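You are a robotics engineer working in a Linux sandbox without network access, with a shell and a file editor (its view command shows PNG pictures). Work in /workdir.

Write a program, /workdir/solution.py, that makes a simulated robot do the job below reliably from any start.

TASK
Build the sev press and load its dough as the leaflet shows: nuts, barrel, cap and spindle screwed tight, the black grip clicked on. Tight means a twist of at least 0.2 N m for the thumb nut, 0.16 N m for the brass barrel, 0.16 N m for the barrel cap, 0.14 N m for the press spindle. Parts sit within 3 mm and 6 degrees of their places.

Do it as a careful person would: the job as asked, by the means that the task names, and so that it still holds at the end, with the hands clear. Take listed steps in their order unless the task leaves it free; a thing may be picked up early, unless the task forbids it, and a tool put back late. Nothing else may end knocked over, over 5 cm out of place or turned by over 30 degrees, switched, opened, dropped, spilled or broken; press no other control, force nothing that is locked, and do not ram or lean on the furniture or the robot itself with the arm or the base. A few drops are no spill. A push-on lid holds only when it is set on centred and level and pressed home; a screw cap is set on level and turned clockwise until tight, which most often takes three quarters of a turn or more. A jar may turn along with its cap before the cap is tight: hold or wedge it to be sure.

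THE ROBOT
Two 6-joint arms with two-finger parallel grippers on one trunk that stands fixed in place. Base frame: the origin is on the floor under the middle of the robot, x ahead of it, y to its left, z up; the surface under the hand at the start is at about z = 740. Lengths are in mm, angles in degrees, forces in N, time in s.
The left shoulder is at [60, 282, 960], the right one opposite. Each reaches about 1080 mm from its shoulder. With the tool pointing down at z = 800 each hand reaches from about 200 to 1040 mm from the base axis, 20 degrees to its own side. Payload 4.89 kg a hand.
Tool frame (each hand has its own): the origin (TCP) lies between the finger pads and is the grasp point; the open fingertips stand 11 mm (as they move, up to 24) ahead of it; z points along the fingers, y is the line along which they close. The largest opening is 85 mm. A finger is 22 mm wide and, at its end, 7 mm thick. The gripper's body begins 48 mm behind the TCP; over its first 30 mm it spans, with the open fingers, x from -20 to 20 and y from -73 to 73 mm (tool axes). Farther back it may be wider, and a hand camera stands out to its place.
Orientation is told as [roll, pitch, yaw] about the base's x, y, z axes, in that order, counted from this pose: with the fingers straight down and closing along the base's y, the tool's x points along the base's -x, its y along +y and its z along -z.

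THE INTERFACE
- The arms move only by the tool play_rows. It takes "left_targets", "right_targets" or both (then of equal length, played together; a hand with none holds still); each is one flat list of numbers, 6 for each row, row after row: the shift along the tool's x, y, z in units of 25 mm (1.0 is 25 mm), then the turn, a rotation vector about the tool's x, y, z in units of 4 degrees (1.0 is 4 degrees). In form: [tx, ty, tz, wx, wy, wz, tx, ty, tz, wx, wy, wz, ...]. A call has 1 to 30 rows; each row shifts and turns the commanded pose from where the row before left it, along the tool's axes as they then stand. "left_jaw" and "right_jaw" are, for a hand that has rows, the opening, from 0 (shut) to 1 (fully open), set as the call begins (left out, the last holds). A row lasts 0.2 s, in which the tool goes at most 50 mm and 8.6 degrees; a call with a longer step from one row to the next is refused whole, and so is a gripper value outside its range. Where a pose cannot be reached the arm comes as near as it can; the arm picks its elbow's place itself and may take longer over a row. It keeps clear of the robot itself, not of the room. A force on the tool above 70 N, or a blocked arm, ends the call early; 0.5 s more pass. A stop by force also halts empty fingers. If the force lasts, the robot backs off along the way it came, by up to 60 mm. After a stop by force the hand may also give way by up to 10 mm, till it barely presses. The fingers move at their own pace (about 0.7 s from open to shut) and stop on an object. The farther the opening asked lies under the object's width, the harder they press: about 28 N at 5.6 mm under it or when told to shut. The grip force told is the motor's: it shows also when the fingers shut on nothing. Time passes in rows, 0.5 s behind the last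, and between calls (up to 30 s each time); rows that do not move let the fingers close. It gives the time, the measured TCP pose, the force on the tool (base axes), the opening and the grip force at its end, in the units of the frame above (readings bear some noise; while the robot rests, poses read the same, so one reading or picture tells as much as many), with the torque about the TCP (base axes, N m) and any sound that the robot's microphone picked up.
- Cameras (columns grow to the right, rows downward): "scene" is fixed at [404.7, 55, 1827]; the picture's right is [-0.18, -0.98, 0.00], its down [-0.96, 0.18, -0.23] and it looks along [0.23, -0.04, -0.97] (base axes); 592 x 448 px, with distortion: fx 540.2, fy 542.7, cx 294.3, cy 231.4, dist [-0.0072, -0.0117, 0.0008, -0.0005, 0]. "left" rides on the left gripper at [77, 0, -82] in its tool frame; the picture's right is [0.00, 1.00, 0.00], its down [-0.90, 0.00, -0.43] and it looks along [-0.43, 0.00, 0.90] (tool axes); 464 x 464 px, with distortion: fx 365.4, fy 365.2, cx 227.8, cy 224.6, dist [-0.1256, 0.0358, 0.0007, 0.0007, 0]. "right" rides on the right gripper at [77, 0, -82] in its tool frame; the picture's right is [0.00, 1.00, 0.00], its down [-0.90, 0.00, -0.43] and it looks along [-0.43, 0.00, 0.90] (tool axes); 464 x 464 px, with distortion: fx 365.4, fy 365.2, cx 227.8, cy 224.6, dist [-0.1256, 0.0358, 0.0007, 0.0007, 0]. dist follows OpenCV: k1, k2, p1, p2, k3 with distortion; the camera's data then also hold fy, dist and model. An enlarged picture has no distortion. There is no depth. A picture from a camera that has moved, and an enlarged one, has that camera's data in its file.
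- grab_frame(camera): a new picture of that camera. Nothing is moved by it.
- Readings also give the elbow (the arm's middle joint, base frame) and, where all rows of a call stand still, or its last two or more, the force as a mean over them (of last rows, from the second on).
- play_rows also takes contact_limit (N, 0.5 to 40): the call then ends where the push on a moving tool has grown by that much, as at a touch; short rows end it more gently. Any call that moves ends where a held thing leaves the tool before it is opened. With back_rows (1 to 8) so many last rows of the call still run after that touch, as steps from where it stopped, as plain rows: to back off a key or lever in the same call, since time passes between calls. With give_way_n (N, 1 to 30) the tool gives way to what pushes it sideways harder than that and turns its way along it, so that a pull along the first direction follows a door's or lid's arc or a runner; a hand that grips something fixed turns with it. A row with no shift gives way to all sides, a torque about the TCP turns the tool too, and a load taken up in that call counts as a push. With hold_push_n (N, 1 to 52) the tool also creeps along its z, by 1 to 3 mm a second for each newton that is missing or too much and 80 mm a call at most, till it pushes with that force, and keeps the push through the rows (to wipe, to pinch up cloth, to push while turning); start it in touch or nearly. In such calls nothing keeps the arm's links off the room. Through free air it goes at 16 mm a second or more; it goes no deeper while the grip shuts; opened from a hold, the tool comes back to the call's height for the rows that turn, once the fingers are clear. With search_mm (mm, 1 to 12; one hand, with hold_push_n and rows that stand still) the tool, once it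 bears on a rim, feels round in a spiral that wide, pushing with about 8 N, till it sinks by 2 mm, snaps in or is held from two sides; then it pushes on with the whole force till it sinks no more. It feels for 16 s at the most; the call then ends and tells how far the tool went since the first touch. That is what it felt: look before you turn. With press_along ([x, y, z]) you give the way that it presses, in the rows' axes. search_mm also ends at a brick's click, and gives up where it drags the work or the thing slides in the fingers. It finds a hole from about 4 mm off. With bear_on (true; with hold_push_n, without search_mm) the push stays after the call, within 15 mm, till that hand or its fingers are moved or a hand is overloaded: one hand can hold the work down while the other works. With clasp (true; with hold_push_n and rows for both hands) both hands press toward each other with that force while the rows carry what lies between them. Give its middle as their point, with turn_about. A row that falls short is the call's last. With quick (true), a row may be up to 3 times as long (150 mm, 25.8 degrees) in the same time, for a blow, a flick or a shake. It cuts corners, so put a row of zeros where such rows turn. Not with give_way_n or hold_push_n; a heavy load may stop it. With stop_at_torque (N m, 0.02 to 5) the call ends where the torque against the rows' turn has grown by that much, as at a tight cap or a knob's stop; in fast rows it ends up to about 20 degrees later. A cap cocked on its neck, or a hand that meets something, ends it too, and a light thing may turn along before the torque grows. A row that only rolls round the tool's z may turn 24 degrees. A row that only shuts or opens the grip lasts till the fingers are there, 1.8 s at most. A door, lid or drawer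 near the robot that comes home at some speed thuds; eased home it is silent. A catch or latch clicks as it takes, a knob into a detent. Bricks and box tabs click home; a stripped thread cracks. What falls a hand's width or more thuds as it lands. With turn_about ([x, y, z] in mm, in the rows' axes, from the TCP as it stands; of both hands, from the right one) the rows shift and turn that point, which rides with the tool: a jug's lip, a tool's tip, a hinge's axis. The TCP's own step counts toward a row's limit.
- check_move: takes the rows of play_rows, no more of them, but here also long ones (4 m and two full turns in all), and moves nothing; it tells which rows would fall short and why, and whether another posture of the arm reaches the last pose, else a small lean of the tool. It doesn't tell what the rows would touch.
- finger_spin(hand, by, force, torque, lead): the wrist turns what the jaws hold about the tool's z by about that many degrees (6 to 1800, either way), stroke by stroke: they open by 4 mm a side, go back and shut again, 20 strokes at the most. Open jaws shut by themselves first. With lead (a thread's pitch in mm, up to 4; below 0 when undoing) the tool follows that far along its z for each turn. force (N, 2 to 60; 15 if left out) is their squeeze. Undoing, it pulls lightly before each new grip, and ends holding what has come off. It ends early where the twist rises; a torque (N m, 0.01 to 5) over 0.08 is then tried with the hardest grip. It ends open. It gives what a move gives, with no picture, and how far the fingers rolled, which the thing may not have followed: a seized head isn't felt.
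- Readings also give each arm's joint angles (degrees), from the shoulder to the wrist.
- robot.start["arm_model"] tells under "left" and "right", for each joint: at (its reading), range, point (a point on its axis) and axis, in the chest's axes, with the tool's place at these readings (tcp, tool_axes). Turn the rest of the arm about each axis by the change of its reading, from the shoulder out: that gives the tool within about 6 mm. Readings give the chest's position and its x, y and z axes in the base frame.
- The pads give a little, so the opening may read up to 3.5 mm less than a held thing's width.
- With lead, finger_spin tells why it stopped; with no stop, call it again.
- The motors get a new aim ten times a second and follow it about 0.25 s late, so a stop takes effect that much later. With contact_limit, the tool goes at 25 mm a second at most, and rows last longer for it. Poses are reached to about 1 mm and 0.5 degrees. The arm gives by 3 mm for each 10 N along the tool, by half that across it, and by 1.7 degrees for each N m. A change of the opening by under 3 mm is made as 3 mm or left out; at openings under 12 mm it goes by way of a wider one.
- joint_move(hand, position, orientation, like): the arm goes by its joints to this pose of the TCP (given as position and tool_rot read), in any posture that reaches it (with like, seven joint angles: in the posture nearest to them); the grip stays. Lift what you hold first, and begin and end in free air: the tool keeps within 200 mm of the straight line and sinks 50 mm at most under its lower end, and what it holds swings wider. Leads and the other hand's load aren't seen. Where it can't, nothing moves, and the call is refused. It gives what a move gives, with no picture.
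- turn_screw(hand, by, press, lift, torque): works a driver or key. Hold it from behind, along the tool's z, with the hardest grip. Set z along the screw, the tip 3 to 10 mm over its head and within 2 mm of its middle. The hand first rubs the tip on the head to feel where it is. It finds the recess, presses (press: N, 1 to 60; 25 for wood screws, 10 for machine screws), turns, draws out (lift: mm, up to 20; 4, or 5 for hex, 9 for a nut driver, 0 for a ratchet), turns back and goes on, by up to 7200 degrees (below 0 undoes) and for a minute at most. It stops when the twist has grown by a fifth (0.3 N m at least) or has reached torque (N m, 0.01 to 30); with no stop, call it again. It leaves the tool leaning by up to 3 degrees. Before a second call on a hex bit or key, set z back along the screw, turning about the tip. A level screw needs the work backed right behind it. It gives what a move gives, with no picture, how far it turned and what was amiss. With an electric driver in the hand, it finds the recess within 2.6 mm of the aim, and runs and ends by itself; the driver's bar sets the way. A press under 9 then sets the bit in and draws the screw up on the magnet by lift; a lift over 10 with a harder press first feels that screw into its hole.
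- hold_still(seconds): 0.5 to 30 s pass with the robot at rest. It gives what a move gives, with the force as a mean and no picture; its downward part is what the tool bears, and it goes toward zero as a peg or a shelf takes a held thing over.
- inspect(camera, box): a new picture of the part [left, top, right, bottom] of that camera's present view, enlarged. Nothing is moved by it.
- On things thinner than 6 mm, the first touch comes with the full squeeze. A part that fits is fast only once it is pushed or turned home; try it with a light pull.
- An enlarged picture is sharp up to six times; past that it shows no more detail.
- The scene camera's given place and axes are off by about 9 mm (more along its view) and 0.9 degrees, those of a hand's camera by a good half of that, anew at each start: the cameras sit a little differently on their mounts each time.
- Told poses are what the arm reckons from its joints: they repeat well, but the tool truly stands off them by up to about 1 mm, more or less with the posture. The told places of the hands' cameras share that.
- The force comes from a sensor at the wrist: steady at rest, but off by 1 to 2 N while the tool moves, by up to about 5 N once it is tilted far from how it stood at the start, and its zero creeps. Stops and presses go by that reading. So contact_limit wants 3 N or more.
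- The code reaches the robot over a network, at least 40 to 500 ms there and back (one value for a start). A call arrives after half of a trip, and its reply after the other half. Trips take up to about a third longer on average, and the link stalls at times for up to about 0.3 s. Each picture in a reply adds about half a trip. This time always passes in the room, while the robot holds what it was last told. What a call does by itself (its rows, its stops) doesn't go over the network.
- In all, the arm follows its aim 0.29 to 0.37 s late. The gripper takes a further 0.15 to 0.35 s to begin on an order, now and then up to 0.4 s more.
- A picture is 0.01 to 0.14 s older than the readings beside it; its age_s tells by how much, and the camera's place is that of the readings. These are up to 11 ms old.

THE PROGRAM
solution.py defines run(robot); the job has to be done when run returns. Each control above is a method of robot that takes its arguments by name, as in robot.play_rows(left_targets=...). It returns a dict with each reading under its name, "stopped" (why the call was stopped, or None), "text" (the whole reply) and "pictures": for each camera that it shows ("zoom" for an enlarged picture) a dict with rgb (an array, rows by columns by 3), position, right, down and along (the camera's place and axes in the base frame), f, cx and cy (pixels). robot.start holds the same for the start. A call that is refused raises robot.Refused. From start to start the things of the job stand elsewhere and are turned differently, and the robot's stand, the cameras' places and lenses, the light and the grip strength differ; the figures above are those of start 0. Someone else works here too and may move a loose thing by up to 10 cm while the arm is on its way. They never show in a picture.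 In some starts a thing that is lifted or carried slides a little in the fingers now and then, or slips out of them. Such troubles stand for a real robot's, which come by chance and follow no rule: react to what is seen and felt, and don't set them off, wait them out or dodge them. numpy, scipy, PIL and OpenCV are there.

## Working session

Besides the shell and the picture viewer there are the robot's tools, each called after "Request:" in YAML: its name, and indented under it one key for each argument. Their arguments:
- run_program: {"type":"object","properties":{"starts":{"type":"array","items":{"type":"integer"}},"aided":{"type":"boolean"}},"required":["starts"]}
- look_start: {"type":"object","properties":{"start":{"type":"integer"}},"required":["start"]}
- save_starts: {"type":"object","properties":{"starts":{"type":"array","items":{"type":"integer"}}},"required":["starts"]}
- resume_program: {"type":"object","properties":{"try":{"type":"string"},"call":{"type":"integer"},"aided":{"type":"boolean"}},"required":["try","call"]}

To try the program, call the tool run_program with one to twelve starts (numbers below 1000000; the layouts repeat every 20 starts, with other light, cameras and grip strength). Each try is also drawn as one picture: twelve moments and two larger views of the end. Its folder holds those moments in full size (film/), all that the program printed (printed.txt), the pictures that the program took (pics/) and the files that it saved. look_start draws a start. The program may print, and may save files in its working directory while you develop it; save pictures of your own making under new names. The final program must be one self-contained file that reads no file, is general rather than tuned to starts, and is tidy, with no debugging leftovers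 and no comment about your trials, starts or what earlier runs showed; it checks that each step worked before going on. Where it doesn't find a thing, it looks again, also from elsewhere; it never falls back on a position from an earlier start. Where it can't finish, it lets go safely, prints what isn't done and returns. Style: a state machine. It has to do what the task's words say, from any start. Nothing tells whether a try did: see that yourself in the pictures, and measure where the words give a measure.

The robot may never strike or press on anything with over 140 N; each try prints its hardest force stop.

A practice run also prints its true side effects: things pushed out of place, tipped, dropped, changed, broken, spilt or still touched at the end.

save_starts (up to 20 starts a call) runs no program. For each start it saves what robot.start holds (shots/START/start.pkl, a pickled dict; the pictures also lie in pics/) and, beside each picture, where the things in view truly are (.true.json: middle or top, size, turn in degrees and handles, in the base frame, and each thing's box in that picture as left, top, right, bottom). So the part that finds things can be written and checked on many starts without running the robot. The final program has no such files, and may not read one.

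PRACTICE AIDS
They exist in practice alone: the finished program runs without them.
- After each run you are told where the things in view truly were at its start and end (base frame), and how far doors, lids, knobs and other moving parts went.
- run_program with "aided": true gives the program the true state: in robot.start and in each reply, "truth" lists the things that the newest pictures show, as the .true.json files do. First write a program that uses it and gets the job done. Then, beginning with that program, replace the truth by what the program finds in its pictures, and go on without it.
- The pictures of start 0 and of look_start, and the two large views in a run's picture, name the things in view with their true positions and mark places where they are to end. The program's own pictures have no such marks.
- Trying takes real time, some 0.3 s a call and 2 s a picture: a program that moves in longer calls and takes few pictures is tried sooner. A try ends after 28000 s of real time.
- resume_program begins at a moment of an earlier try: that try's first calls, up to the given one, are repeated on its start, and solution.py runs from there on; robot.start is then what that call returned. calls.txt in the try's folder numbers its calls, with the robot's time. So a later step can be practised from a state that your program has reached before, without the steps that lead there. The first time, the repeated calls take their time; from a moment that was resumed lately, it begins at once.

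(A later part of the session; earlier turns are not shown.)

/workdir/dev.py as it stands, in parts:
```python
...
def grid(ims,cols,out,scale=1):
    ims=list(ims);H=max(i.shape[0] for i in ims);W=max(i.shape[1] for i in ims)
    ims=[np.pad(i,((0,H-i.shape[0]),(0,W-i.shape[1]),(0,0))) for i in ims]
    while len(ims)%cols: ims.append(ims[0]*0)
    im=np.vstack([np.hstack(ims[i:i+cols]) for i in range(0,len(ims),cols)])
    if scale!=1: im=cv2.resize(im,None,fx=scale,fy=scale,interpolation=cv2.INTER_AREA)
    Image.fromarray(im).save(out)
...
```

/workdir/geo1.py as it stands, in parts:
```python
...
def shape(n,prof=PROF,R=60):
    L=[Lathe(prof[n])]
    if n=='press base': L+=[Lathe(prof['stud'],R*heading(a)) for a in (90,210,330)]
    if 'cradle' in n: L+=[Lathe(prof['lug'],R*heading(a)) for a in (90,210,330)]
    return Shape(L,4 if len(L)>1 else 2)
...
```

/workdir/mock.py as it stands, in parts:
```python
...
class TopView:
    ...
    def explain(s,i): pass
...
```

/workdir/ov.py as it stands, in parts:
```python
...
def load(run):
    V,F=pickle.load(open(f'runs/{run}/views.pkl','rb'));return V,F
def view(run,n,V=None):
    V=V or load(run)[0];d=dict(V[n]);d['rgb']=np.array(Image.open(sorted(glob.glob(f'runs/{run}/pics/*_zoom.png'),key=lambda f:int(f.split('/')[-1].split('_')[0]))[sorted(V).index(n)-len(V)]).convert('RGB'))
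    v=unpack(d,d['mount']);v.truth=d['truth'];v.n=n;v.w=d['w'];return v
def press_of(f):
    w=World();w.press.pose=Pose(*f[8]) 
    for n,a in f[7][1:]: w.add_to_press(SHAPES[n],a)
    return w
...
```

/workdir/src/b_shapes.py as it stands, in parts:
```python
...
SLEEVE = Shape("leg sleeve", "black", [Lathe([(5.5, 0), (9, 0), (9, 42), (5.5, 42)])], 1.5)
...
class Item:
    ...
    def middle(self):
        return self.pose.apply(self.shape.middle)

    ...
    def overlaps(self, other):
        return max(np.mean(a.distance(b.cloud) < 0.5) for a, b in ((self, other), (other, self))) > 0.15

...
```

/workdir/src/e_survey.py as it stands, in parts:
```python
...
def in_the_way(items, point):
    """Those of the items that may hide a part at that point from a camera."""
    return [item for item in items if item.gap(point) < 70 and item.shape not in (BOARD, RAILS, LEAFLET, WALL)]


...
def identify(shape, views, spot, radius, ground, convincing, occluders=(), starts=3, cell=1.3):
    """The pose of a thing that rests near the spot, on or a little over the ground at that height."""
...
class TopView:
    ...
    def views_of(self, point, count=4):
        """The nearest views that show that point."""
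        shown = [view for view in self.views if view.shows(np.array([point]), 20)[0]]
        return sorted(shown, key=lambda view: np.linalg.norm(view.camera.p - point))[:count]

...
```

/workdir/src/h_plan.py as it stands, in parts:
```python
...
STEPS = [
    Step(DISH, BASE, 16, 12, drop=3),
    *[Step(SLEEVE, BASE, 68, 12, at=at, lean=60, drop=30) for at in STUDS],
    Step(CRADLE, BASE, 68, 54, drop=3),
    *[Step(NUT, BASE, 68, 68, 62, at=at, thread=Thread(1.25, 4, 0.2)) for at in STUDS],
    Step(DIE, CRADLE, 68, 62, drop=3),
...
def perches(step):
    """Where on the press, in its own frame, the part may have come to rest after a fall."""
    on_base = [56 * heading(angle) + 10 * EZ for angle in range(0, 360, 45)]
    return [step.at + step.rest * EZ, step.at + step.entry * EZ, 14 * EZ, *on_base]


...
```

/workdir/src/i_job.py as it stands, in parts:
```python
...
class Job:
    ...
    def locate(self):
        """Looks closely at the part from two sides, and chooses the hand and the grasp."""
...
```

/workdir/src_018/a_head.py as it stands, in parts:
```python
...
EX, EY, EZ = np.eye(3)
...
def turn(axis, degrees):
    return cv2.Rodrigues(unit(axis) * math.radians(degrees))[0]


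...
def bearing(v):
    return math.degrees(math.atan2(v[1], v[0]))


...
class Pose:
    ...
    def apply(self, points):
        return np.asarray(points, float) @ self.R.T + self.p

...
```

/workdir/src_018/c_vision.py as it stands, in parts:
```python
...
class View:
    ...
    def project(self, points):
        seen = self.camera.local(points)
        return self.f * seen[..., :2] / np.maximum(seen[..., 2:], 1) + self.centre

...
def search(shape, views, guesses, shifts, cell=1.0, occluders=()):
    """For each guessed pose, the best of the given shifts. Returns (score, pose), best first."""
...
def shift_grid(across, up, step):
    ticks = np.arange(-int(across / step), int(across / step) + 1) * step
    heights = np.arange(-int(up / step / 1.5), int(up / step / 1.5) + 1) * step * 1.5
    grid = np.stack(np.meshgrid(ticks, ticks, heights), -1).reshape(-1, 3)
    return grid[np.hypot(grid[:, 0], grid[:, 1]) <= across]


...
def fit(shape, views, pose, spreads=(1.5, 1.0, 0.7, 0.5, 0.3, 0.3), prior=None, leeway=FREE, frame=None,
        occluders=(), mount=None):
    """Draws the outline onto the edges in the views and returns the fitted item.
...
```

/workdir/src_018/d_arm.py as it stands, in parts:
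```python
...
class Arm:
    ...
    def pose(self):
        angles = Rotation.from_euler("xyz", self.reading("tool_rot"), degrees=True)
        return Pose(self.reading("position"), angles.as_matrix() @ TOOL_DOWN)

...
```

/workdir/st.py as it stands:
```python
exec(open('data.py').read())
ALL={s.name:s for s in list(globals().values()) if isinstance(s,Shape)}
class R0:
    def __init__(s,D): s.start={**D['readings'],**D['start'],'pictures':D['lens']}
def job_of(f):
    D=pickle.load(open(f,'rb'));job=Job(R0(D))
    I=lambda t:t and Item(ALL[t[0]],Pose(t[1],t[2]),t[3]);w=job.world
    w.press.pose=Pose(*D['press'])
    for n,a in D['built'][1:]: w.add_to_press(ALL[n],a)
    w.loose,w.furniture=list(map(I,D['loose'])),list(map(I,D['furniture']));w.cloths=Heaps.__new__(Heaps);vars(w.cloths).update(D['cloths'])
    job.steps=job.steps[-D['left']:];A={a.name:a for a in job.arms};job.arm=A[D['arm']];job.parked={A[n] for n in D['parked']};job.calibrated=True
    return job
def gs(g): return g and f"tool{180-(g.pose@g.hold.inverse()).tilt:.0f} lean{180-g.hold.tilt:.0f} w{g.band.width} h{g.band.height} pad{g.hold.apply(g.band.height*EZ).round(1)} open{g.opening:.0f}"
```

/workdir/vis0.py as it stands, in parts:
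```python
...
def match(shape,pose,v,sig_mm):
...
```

```bash
cd /workdir && awk '/^# /{n=$0} /FAULT/||/^  > /&&!/see_/||/SETBACK/||/^    leg/{print}' runs/019_start39/log.txt | sed -n '20,200p' | cut -c1-175
```

```text
  > locate.recognise v[110, 112] leg sleeve sc0.85 su161 p[747.6, 220.6, 790.4] tilt179.9 yaw180.0 TRUE [748.0, 220.0, 770.0] tilt0 z[749.0, 791.0]
  > grasp tool0 lean0 Band(width=18, height=33, depth=9) pad[ 0.   0.  15.3] open32
  > pick.fit v[110, 112, 114] leg sleeve sc0.87 su240 p[747.7, 220.6, 748.4] tilt0.1 yaw44.5 TRUE [748.0, 220.0, 770.0] tilt0 z[749.0, 791.0]
  > pick.fit v[114] leg sleeve sc0.76 su82 p[747.9, 220.6, 748.5] tilt0.1 yaw44.5 TRUE [748.0, 220.0, 770.0] tilt0 z[749.0, 791.0]
  > check.best_fit v[128] leg sleeve sc0.59 su60 p[699.3, 6.7, 751.1] tilt0.1 yaw40.0 TRUE [700.0, 7.0, 773.0] tilt0 z[752.0, 794.0]
  > locate.recognise v[131, 133] leg sleeve sc0.84 su157 p[646.7, 333.6, 790.5] tilt179.9 yaw180.0 TRUE [647.0, 333.0, 770.0] tilt0 z[749.0, 791.0]
  > grasp tool0 lean0 Band(width=18, height=33, depth=9) pad[ 0.   0.  15.3] open32
  > pick.fit v[131, 133, 135] leg sleeve sc0.85 su227 p[646.7, 333.7, 748.6] tilt0.0 yaw-39.9 TRUE [647.0, 333.0, 770.0] tilt0 z[749.0, 791.0]
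  > pick.fit v[135] leg sleeve sc0.71 su72 p[646.7, 333.8, 748.7] tilt0.0 yaw-39.9 TRUE [647.0, 333.0, 770.0] tilt0 z[749.0, 791.0]
  FAULT drop at 13/19
  SETBACK injected drop
    leg sleeve sc0.60 su176 p[723.0, 147.9, 750.6] tilt0.7 yaw-0.0 
    leg sleeve sc0.45 su71 p[803.4, -218.1, 759.5] tilt88.4 yaw91.8 
    leg sleeve sc0.33 su65 p[725.6, -75.0, 760.2] tilt86.7 yaw-105.4 
  > locate.recognise v[173, 175] leg sleeve sc0.75 su126 p[722.6, 147.6, 790.3] tilt179.9 yaw180.0 TRUE [723.0, 147.0, 770.0] tilt0 z[749.0, 791.0]
  > grasp tool0 lean0 Band(width=18, height=33, depth=9) pad[ 0.   0.  15.3] open32
  > pick.fit v[173, 175, 177] leg sleeve sc0.76 su189 p[722.6, 147.5, 748.4] tilt0.1 yaw17.0 TRUE [723.0, 147.0, 770.0] tilt0 z[749.0, 791.0]
  > pick.fit v[177] leg sleeve sc0.70 su68 p[722.6, 147.5, 748.4] tilt0.2 yaw17.0 TRUE [723.0, 147.0, 770.0] tilt0 z[749.0, 791.0]
  > check.best_fit v[192] leg sleeve sc0.65 su65 p[717.0, -95.5, 752.5] tilt0.2 yaw40.1 TRUE [717.0, -96.0, 773.0] tilt0 z[752.0, 794.0]
  > locate.recognise v[196, 198] leg sleeve sc0.41 su32 p[792.5, -208.8, 793.6] tilt163.8 yaw-177.5
  SETBACK it is not where it was seen
    leg sleeve sc0.43 su47 p[602.9, -418.2, 752.6] tilt100.3 yaw-90.0 
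    leg sleeve sc0.33 su25 p[771.0, -37.6, 774.7] tilt85.0 yaw61.9 
  > locate.recognise v[228, 230] leg sleeve sc0.28 su12 p[812.7, -15.5, 767.9] tilt92.2 yaw96.8
  SETBACK it is not where it was seen
    leg sleeve sc0.39 su54 p[598.2, 112.2, 763.0] tilt93.3 yaw-22.6 
  > locate.recognise v[259, 261] leg sleeve sc0.36 su22 p[604.6, 133.4, 791.7] tilt158.9 yaw150.0
  SETBACK it is not where it was seen
  SETBACK it is not in sight
    leg sleeve sc0.45 su70 p[800.2, -176.1, 761.3] tilt92.2 yaw92.1 
    leg sleeve sc0.32 su27 p[769.3, -22.3, 773.6] tilt82.7 yaw-27.9 
  > locate.recognise v[318, 320] leg sleeve sc0.51 su64 p[794.0, -198.0, 763.2] tilt100.7 yaw148.6
  > grasp None
  > grasp None
  > grasp None
  SETBACK there is no way to take it
    leg sleeve sc0.47 su40 p[837.7, 300.2, 744.4] tilt78.3 yaw94.4 
  > locate.recognise v[350, 352] leg sleeve sc0.42 su35 p[825.2, 298.0, 774.0] tilt95.6 yaw-90.8
  > grasp tool37 lean50 Band(width=18, height=21, depth=9) pad[-6.5  0.  22.3] open32
  > pick.fit v[350, 352, 354] leg sleeve sc0.40 su35 p[823.2, 339.7, 769.8] tilt84.4 yaw-87.2
  > pick.fit v[354] leg sleeve sc0.26 su-1 p[823.2, 339.6, 769.5] tilt84.7 yaw-87.2
  SETBACK the fingers did not close on it
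    leg sleeve sc0.48 su85 p[802.8, -218.3, 760.6] tilt81.2 yaw51.3 
    leg sleeve sc0.30 su28 p[817.6, -34.9, 775.7] tilt98.5 yaw28.3 
  > locate.recognise v[389, 391] leg sleeve sc0.48 su36 p[792.8, -194.3, 760.9] tilt91.9 yaw98.5
  > grasp None
  > grasp None
  > grasp None
  SETBACK there is no way to take it
    leg sleeve sc0.43 su76 p[801.2, -218.4, 765.0] tilt76.0 yaw90.5 
    leg sleeve sc0.31 su25 p[769.5, -21.8, 772.2] tilt82.6 yaw-27.7 
  > locate.recognise v[420, 422] leg sleeve sc0.49 su60 p[796.6, -179.1, 770.2] tilt90.2 yaw2.9
  > grasp tool33 lean60 Band(width=18, height=33, depth=9) pad[ 0.   0.  21.3] open32
  > pick.fit v[420, 422, 424] leg sleeve sc0.50 su78 p[796.7, -179.1, 769.8] tilt90.2 yaw90.8
  > pick.fit v[424] leg sleeve sc0.44 su25 p[796.4, -179.3, 769.8] tilt89.7 yaw-88.7
  SETBACK the fingers did not close on it
    leg sleeve sc0.38 su41 p[599.5, 111.6, 760.2] tilt91.9 yaw-12.6 
  > locate.recognise v[457, 459] leg sleeve sc0.37 su32 p[607.6, 128.6, 791.6] tilt151.5 yaw117.9
  SETBACK it is not where it was seen
    leg sleeve sc0.43 su60 p[800.0, -177.1, 763.8] tilt92.7 yaw92.9 
    leg sleeve sc0.33 su35 p[776.6, -34.8, 767.6] tilt82.7 yaw31.8 
  > locate.recognise v[489, 491] leg sleeve sc0.48 su34 p[792.8, -194.1, 760.8] tilt92.4 yaw-104.8
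  > grasp None
  > grasp None
  > grasp None
  SETBACK there is no way to take it
    leg sleeve sc0.42 su55 p[803.4, -218.8, 762.0] tilt91.2 yaw-87.4 
    leg sleeve sc0.32 su28 p[810.6, -14.4, 776.5] tilt96.8 yaw-30.5 
  > locate.recognise v[520, 522] leg sleeve sc0.49 su51 p[802.7, -220.2, 764.1] tilt89.9 yaw90.1
  > grasp None
  > grasp None
  > grasp None
  SETBACK there is no way to take it
    leg sleeve sc0.40 su46 p[603.1, 111.1, 748.2] tilt92.6 yaw-161.4 
  > locate.recognise v[552, 554] leg sleeve sc0.40 su33 p[609.5, 132.4, 792.3] tilt148.1 yaw149.9
  SETBACK it is not where it was seen
    leg sleeve sc0.42 su69 p[803.7, -218.2, 762.0] tilt80.5 yaw52.4 
    leg sleeve sc0.33 su15 p[771.4, -35.9, 772.7] tilt90.4 yaw-179.5 
```

```bash
cd /workdir && cat >> st.py <<'E'
exec(open('ov.py').read().split("if __name__")[0].split('\n',1)[1])
def brief(it): return f"{it.shape.name} sc{it.score:.2f} su{it.support:.0f} p{it.pose.p.round(1).tolist()} m{it.middle.round().tolist()} tilt{it.pose.tilt:.1f} yaw{bearing(it.pose.R[:,0]):.1f}"
E
cat > t30.py <<'E'
exec(open('st.py').read())
run='019_start39';V,F=load(run)
ns=[n for n in sorted(V) if 198<n<=226];print(ns)
vs=[view(run,n,V) for n in ns]
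print([t for v in vs for t in v.truth if 'sleeve' in t['name'] or 'base' in t['name']][:5])
w=press_of([f for f in F if f[2][0]<200][-1]);c=w.press.middle
top=TopView(vs);near=top.views_of(c)
ims=[]
for v in near:
    u=v.project(c).astype(int);ims.append(cv2.resize(v.rgb[max(u[1]-110,0):u[1]+110,max(u[0]-110,0):u[0]+110],None,fx=2,fy=2,interpolation=cv2.INTER_CUBIC))
print(near[0].rgb.shape)
grid(ims,2,'v/a.png')
E
python t30.py
```

```text
[203, 204, 206, 207, 209, 210, 212, 213, 215, 216, 218, 219, 221, 222, 224, 225]
[{'name': 'press base', 'centre': [738.0, -40.0, 774.0], 'size': [160.0, 160.0, 68.0], 'yaw': -80.0, 'tilt': 0, 'foot_top_z': [740.0, 808.0]}, {'name': 'leg sleeve', 'centre': [717.0, -96.0, 773.0], 'size': [18.0, 18.0, 42.0], 'yaw': 166.0, 'tilt': 0, 'foot_top_z': [752.0, 794.0]}, {'name': 'leg sleeve', 'centre': [700.0, 7.0, 773.0], 'size': [18.0, 18.0, 42.0], 'yaw': 62.0, 'tilt': 0, 'foot_top_z': [752.0, 794.0]}, {'name': 'leg sleeve', 'centre': [734.0, -41.0, 764.0], 'size': [18.0, 18.0, 42.0], 'yaw': -116.0, 'tilt': 90, 'foot_top_z': [753.0, 776.0]}, {'name': 'press base', 'centre': [738.0, -40.0, 774.0], 'size': [160.0, 160.0, 68.0], 'yaw': -80.0, 'tilt': 0, 'foot_top_z': [740.0, 808.0]}]
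(464, 464, 3)
```

View /workdir/v/a.png

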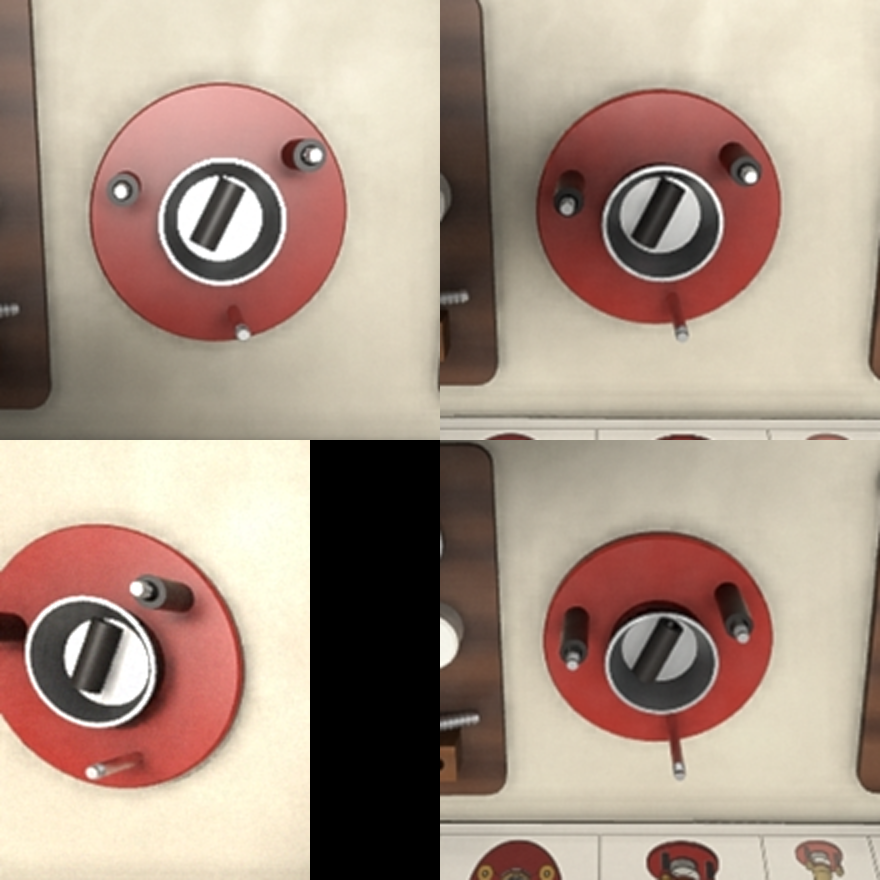

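```bash
cd /workdir && cat > t30.py <<'E'
exec(open('st.py').read())
run='019_start39';V,F=load(run)
ns=[n for n in sorted(V) if 198<n<=226]
vs=[view(run,n,V) for n in ns]
w=press_of([f for f in F if f[2][0]<200][-1]);c=w.press.middle
top=TopView(vs)
for i in w.fitted: top.explain(i)
ims=[]
for spot in w.press.pose.apply(perches(STEPS[3])):
    views=top.views_of(spot+12*EZ);near=in_the_way(top.known,spot);t=time.time()
    it=identify(SLEEVE,views,spot,28,spot[2],.62,near);print(spot.round(),brief(it),[o.shape.name for o in near if it.overlaps(o)],round(time.time()-t,1))
for b in range(0,180,15):
    R=turn(EZ,b)@turn(EY,90);p=Pose(np.array([734,-41,764])-R@SLEEVE.middle,R)
    views=top.views_of(c);print(b,round(search(SLEEVE,views,[p],shift_grid(5,3,1.3),1.3,w.fitted)[0][0],2),brief(fit(SLEEVE,views,p,occluders=w.fitted)))
E
python t30.py
```

```text
[796. -28. 752.] leg sleeve sc0.37 su30 p[770.0, -30.9, 771.6] m[790.0, -26.0, 770.0] tilt93.2 yaw131.2 [] 2.1
[796. -28. 808.] leg sleeve sc0.26 su-7 p[779.5, 6.7, 814.3] m[782.0, -14.0, 813.0] tilt93.1 yaw93.1 [] 1.7
[737. -39. 754.] leg sleeve sc0.67 su187 p[752.4, -50.2, 765.6] m[734.0, -41.0, 763.0] tilt96.0 yaw-30.7 ['catch dish'] 1.4
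[780.  -3. 750.] leg sleeve sc0.32 su29 p[763.1, -13.5, 758.1] m[748.0, -12.0, 773.0] tilt45.9 yaw-171.0 [] 2.1
[742.  17. 750.] leg sleeve sc0.31 su12 p[717.1, 1.4, 788.7] m[716.0, 4.0, 768.0] tilt173.0 yaw179.7 ['press base'] 2.2
[701.   4. 750.] leg sleeve sc0.72 su166 p[699.2, 6.9, 752.3] m[699.0, 7.0, 773.0] tilt0.3 yaw-0.0 ['leg sleeve'] 0.5
[681. -34. 750.] leg sleeve sc0.38 su39 p[711.3, -28.4, 772.4] m[713.0, -30.0, 793.0] tilt5.9 yaw0.1 [] 2.1
[694. -75. 750.] leg sleeve sc0.58 su116 p[716.3, -94.5, 796.0] m[717.0, -95.0, 775.0] tilt178.0 yaw-180.0 ['leg sleeve'] 2.2
[732. -95. 750.] leg sleeve sc0.59 su125 p[717.4, -95.5, 794.9] m[717.0, -96.0, 774.0] tilt179.7 yaw-180.0 ['leg sleeve'] 2.3
[773. -82. 750.] leg sleeve sc0.35 su51 p[771.1, -52.6, 757.4] m[758.0, -59.0, 773.0] tilt42.7 yaw-150.1 [] 2.1
[793. -44. 750.] leg sleeve sc0.31 su51 p[776.9, -48.1, 748.1] m[769.0, -43.0, 767.0] tilt25.6 yaw134.2 ['press base'] 2.1
0 0.28 leg sleeve sc0.32 su12 p[712.3, -40.3, 763.3] m[733.0, -41.0, 763.0] tilt91.3 yaw179.4
15 0.19 leg sleeve sc0.30 su9 p[712.7, -45.5, 762.8] m[733.0, -41.0, 763.0] tilt89.2 yaw13.8
30 0.14 leg sleeve sc0.23 su-43 p[716.1, -51.9, 758.9] m[734.0, -42.0, 762.0] tilt80.2 yaw30.0
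45 0.1 leg sleeve sc0.25 su-32 p[719.3, -56.0, 758.9] m[734.0, -41.0, 762.0] tilt80.9 yaw45.7
60 0.12 leg sleeve sc0.21 su-53 p[723.8, -59.1, 758.0] m[734.0, -42.0, 763.0] tilt74.7 yaw59.2
75 0.15 leg sleeve sc0.21 su-52 p[727.8, -62.2, 759.6] m[734.0, -42.0, 763.0] tilt80.3 yaw74.2
90 0.17 leg sleeve sc0.21 su-61 p[735.7, -63.8, 757.8] m[735.0, -43.0, 760.0] tilt83.4 yaw91.5
105 0.2 leg sleeve sc0.24 su-30 p[740.5, -63.5, 758.6] m[736.0, -43.0, 760.0] tilt86.8 yaw104.3
120 0.2 leg sleeve sc0.28 su-17 p[744.2, -59.5, 765.3] m[734.0, -41.0, 764.0] tilt92.7 yaw-60.4
135 0.36 leg sleeve sc0.36 su40 p[749.9, -55.3, 764.6] m[734.0, -42.0, 763.0] tilt93.5 yaw-43.0
150 0.57 leg sleeve sc0.62 su183 p[753.1, -50.2, 763.5] m[734.0, -41.0, 763.0] tilt90.4 yaw-28.6
165 0.46 leg sleeve sc0.58 su151 p[753.7, -49.5, 763.5] m[734.0, -41.0, 764.0] tilt89.9 yaw161.6
```

```bash
cd /workdir && cat > t31.py <<'E'
import re,glob,collections,numpy as np
T=collections.defaultdict(list);Fa=collections.defaultdict(list)
for f in sorted(glob.glob('runs/01[4-9]_*/log.txt')):
    for l in open(f):
        m=re.match(r'  > locate.recognise v\S+ \S+ (.*) sc([\d.]+) su(-?\d+) p\[(.*?)\] tilt([\d.]+)(.*)',l)
        if not m: continue
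        n,sc,su,p,tilt,rest=m.groups();t=re.search(r'TRUE \[(.*?)\] tilt(\d+)',rest)
        ok=t and min(abs(float(tilt)-int(t[2])),abs(180-float(tilt)-int(t[2])) if n.split()[-1] in('sleeve','roll','piston') else 99)<14
        (T if ok else Fa)[n].append((float(sc),int(su),f.split('/')[1][1:3]+'_'+f.split('/')[1][9:]+('' if t else '!')))
for n in T:
    s=sorted(T[n]);print(n,len(s),'low',s[:4],'median',s[len(s)//2][:2]);print('     false',sorted(Fa[n])[::-1][:9])
E
python t31.py
```

```text
catch dish 31 low [(0.77, 199, '19_46'), (0.81, 211, '18_21'), (0.83, 214, '18_29'), (0.83, 218, '18_29')] median (0.87, 231)
     false [(0.25, -12, '19_45!'), (0.18, -33, '18_29!')]
leg sleeve 76 low [(0.73, 131, '18_33'), (0.74, 105, '19_31'), (0.75, 126, '19_39'), (0.76, 133, '14_6')] median (0.83, 155)
     false [(0.51, 64, '19_39!'), (0.49, 60, '19_39!'), (0.49, 51, '19_39!'), (0.48, 36, '19_39!'), (0.48, 34, '19_39!'), (0.42, 35, '19_39!'), (0.41, 32, '19_39!'), (0.4, 33, '19_39!'), (0.37, 32, '19_39!')]
cradle 26 low [(0.66, 327, '18_21'), (0.66, 333, '18_33'), (0.66, 335, '18_27'), (0.66, 339, '18_29')] median (0.73, 402)
     false []
thumb nut 99 low [(0.75, 139, '14_0'), (0.75, 161, '19_37'), (0.75, 176, '19_50'), (0.77, 126, '14_15')] median (0.82, 135)
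     false [(0.81, 184, '19_50!'), (0.47, 62, '19_50'), (0.2, 9, '17_38!'), (0.14, -38, '19_37!')]
steel die 25 low [(0.72, 200, '14_0'), (0.74, 204, '19_37'), (0.75, 208, '14_2'), (0.75, 209, '18_23')] median (0.79, 224)
     false [(0.72, 81, '19_46!'), (0.7, 106, '19_50!'), (0.7, 78, '19_46!'), (0.7, 77, '19_46!'), (0.7, 77, '19_46!'), (0.57, 70, '19_46!'), (0.57, 65, '19_46!'), (0.55, 65, '19_46!'), (0.55, 64, '19_46!')]
brass barrel 20 low [(0.76, 224, '18_27'), (0.76, 231, '18_24'), (0.77, 234, '18_33'), (0.78, 232, '14_2')] median (0.8, 249)
     false [(0.24, 43, '14_2!')]
dough roll 22 low [(0.57, 54, '14_6'), (0.58, 55, '14_0'), (0.6, 61, '14_15'), (0.68, 77, '14_0')] median (0.8, 144)
     false [(0.76, 137, '18_30!')]
white piston 19 low [(0.77, 164, '18_23'), (0.79, 172, '18_21'), (0.79, 174, '14_0'), (0.79, 179, '18_34')] median (0.82, 183)
     false []
barrel cap 24 low [(0.67, 134, '19_37'), (0.68, 135, '19_37'), (0.69, 139, '19_37'), (0.71, 145, '19_37')] median (0.79, 180)
     false [(0.56, 95, '19_37!')]
press spindle 26 low [(0.42, 47, '14_6'), (0.56, 107, '14_15'), (0.56, 110, '14_15'), (0.63, 118, '14_0')] median (0.69, 144)
     false [(0.29, 9, '14_15!'), (0.14, -37, '18_27!')]
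black hand grip 25 low [(0.71, 155, '14_0'), (0.72, 160, '18_30'), (0.72, 163, '14_0'), (0.73, 161, '14_6')] median (0.75, 171)
     false [(0.76, 177, '18_30'), (0.46, 56, '18_30'), (0.14, -67, '18_30!'), (0.12, -75, '18_27!')]
```

```bash
cd /workdir && for r in 019_start46 019_start50; do awk '/FAULT/||/locate.recognise/&&/die/||/grasp/&&d||/SETBACK/&&d||/^    steel/{print} /# locate steel die/{d=1}' runs/$r/log.txt | tail -n 42 | cut -c1-160 | uniq | head -30; echo; done
```

```text
  > grasp tool36 lean140 Band(width=48.8, height=4, depth=3) pad[ 6.5  0.  20.1] open63
  SETBACK the fingers did not close on it
    steel die sc0.43 su84 p[724.8, -45.1, 756.1] tilt4.1 yaw0.1 
    steel die sc0.46 su105 p[736.9, 145.4, 809.9] tilt20.0 yaw177.1 
  > locate.recognise v[602, 604] steel die sc0.37 su23 p[725.3, -46.2, 753.6] tilt1.8 yaw0.0
  SETBACK it is not where it was seen
    steel die sc0.47 su81 p[735.0, 146.0, 825.5] tilt155.6 yaw149.8 
  > locate.recognise v[634, 636] steel die sc0.55 su64 p[741.8, 143.6, 812.3] tilt172.5 yaw179.8
  > grasp None
  SETBACK there is no way to take it
    steel die sc0.47 su128 p[737.9, 139.8, 806.4] tilt1.3 yaw0.0 
  > locate.recognise v[665, 667] steel die sc0.55 su65 p[739.8, 141.9, 813.8] tilt172.5 yaw-179.7
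  > grasp None
  SETBACK there is no way to take it
    steel die sc0.47 su107 p[736.3, 141.9, 805.8] tilt1.4 yaw-0.0 
  > locate.recognise v[696, 698] steel die sc0.70 su77 p[740.7, 143.1, 805.7] tilt179.6 yaw180.0
  > grasp None
  SETBACK there is no way to take it
    steel die sc0.44 su64 p[730.6, 146.6, 827.1] tilt157.6 yaw150.0 
  > locate.recognise v[727, 729] steel die sc0.54 su61 p[739.2, 144.9, 816.0] tilt170.4 yaw121.1
  > grasp None
  > grasp tool30 lean140 Band(width=48.8, height=4, depth=3) pad[ 6.5  0.  20.1] open63
  > locate.recognise v[733, 735] steel die sc0.72 su81 p[740.9, 142.2, 803.9] tilt179.8 yaw180.0
  > grasp None
  SETBACK there is no way to take it
    steel die sc0.52 su174 p[738.9, 139.3, 802.1] tilt1.7 yaw0.0 
  > locate.recognise v[764, 766] steel die sc0.70 su77 p[740.5, 143.0, 805.7] tilt179.8 yaw180.0
  > grasp None
  SETBACK there is no way to take it
    steel die sc0.36 su22 p[822.1, 61.2, 763.3] tilt90.3 yaw133.7 

    steel die sc0.59 su248 p[603.8, -96.6, 750.0] tilt1.0 yaw-0.0 
  FAULT drop at 3/11
    steel die sc0.59 su249 p[603.9, -96.6, 750.0] tilt0.8 yaw0.0 
  FAULT flip
    steel die sc0.59 su250 p[603.9, -96.7, 749.9] tilt1.0 yaw-0.0 
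    steel die sc0.61 su226 p[603.8, -97.2, 749.5] tilt0.1 yaw0.0 
  FAULT drop at 8/10
    steel die sc0.59 su253 p[603.9, -96.6, 750.2] tilt1.2 yaw-0.0 
  FAULT undo
    steel die sc0.58 su246 p[603.8, -96.7, 750.1] tilt1.1 yaw-0.0 
    steel die sc0.61 su228 p[603.6, -97.2, 749.5] tilt0.3 yaw0.0 
    steel die sc0.66 su311 p[603.6, -96.9, 750.1] tilt0.8 yaw0.0 
  > locate.recognise v[763, 765] steel die sc0.81 su231 p[604.1, -96.8, 748.9] tilt0.2 yaw0.0 TRUE [604.0, -97.0, 755.0] tilt0 z[749.0, 761.0]
  > grasp tool0 lean0 Band(width=48.8, height=9.5, depth=2.6) pad[ 0.   0.  18.5] open63
  FAULT drop at 8/11
  SETBACK injected drop
    steel die sc0.55 su137 p[646.8, 15.9, 756.6] tilt162.7 yaw60.0 
  > locate.recognise v[806, 808] steel die sc0.70 su106 p[647.0, 17.2, 748.7] tilt179.9 yaw180.0
  > grasp None
  > grasp tool40 lean140 Band(width=48.8, height=4, depth=3) pad[ 6.5  0.  20.1] open63
  SETBACK something lies on the spot for it
```

```bash
cd /workdir && grep "locate.recognise.*die" runs/019_start46/log.txt | head -4 | cut -c1-150; python - <<'E'
exec(open('st.py').read())
V,F=load('019_start46');print([ (n,t) for n in V for t in (V[n]['truth'] or []) if 'die' in t['name'] and n>437][:1])
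V,F=load('019_start50');print([ (n,t) for n in V for t in (V[n]['truth'] or []) if 'die' in t['name'] and n>775][:1])
E
python ov.py 3 019_start46:470,472,696 019_start50:806,808 2>&1 | tail -3
```

```text
  > locate.recognise v[427, 429] steel die sc0.76 su217 p[635.0, -46.1, 749.1] tilt0.3 yaw0.0 TRUE [635.0, -45.0, 755.0] tilt0 z[749.0, 761.0]
  > locate.recognise v[470, 472] steel die sc0.52 su60 p[739.0, 142.8, 813.5] tilt170.7 yaw-180.0
  > locate.recognise v[501, 503] steel die sc0.70 su78 p[739.4, 142.4, 805.4] tilt179.5 yaw-179.9
  > locate.recognise v[532, 534] steel die sc0.57 su65 p[738.5, 140.9, 812.2] tilt173.3 yaw179.8
[(445, {'name': 'steel die', 'centre': [704.0, 79.0, 758.0], 'size': [49.0, 49.0, 12.0], 'yaw': -79.0, 'tilt': 0, 'foot_top_z': [752.0, 764.0]})]
[(815, {'name': 'steel die', 'centre': [561.0, 96.0, 885.0], 'size': [49.0, 49.0, 12.0], 'yaw': -141.0, 'tilt': 76, 'foot_top_z': [850.0, 919.0]})]
```

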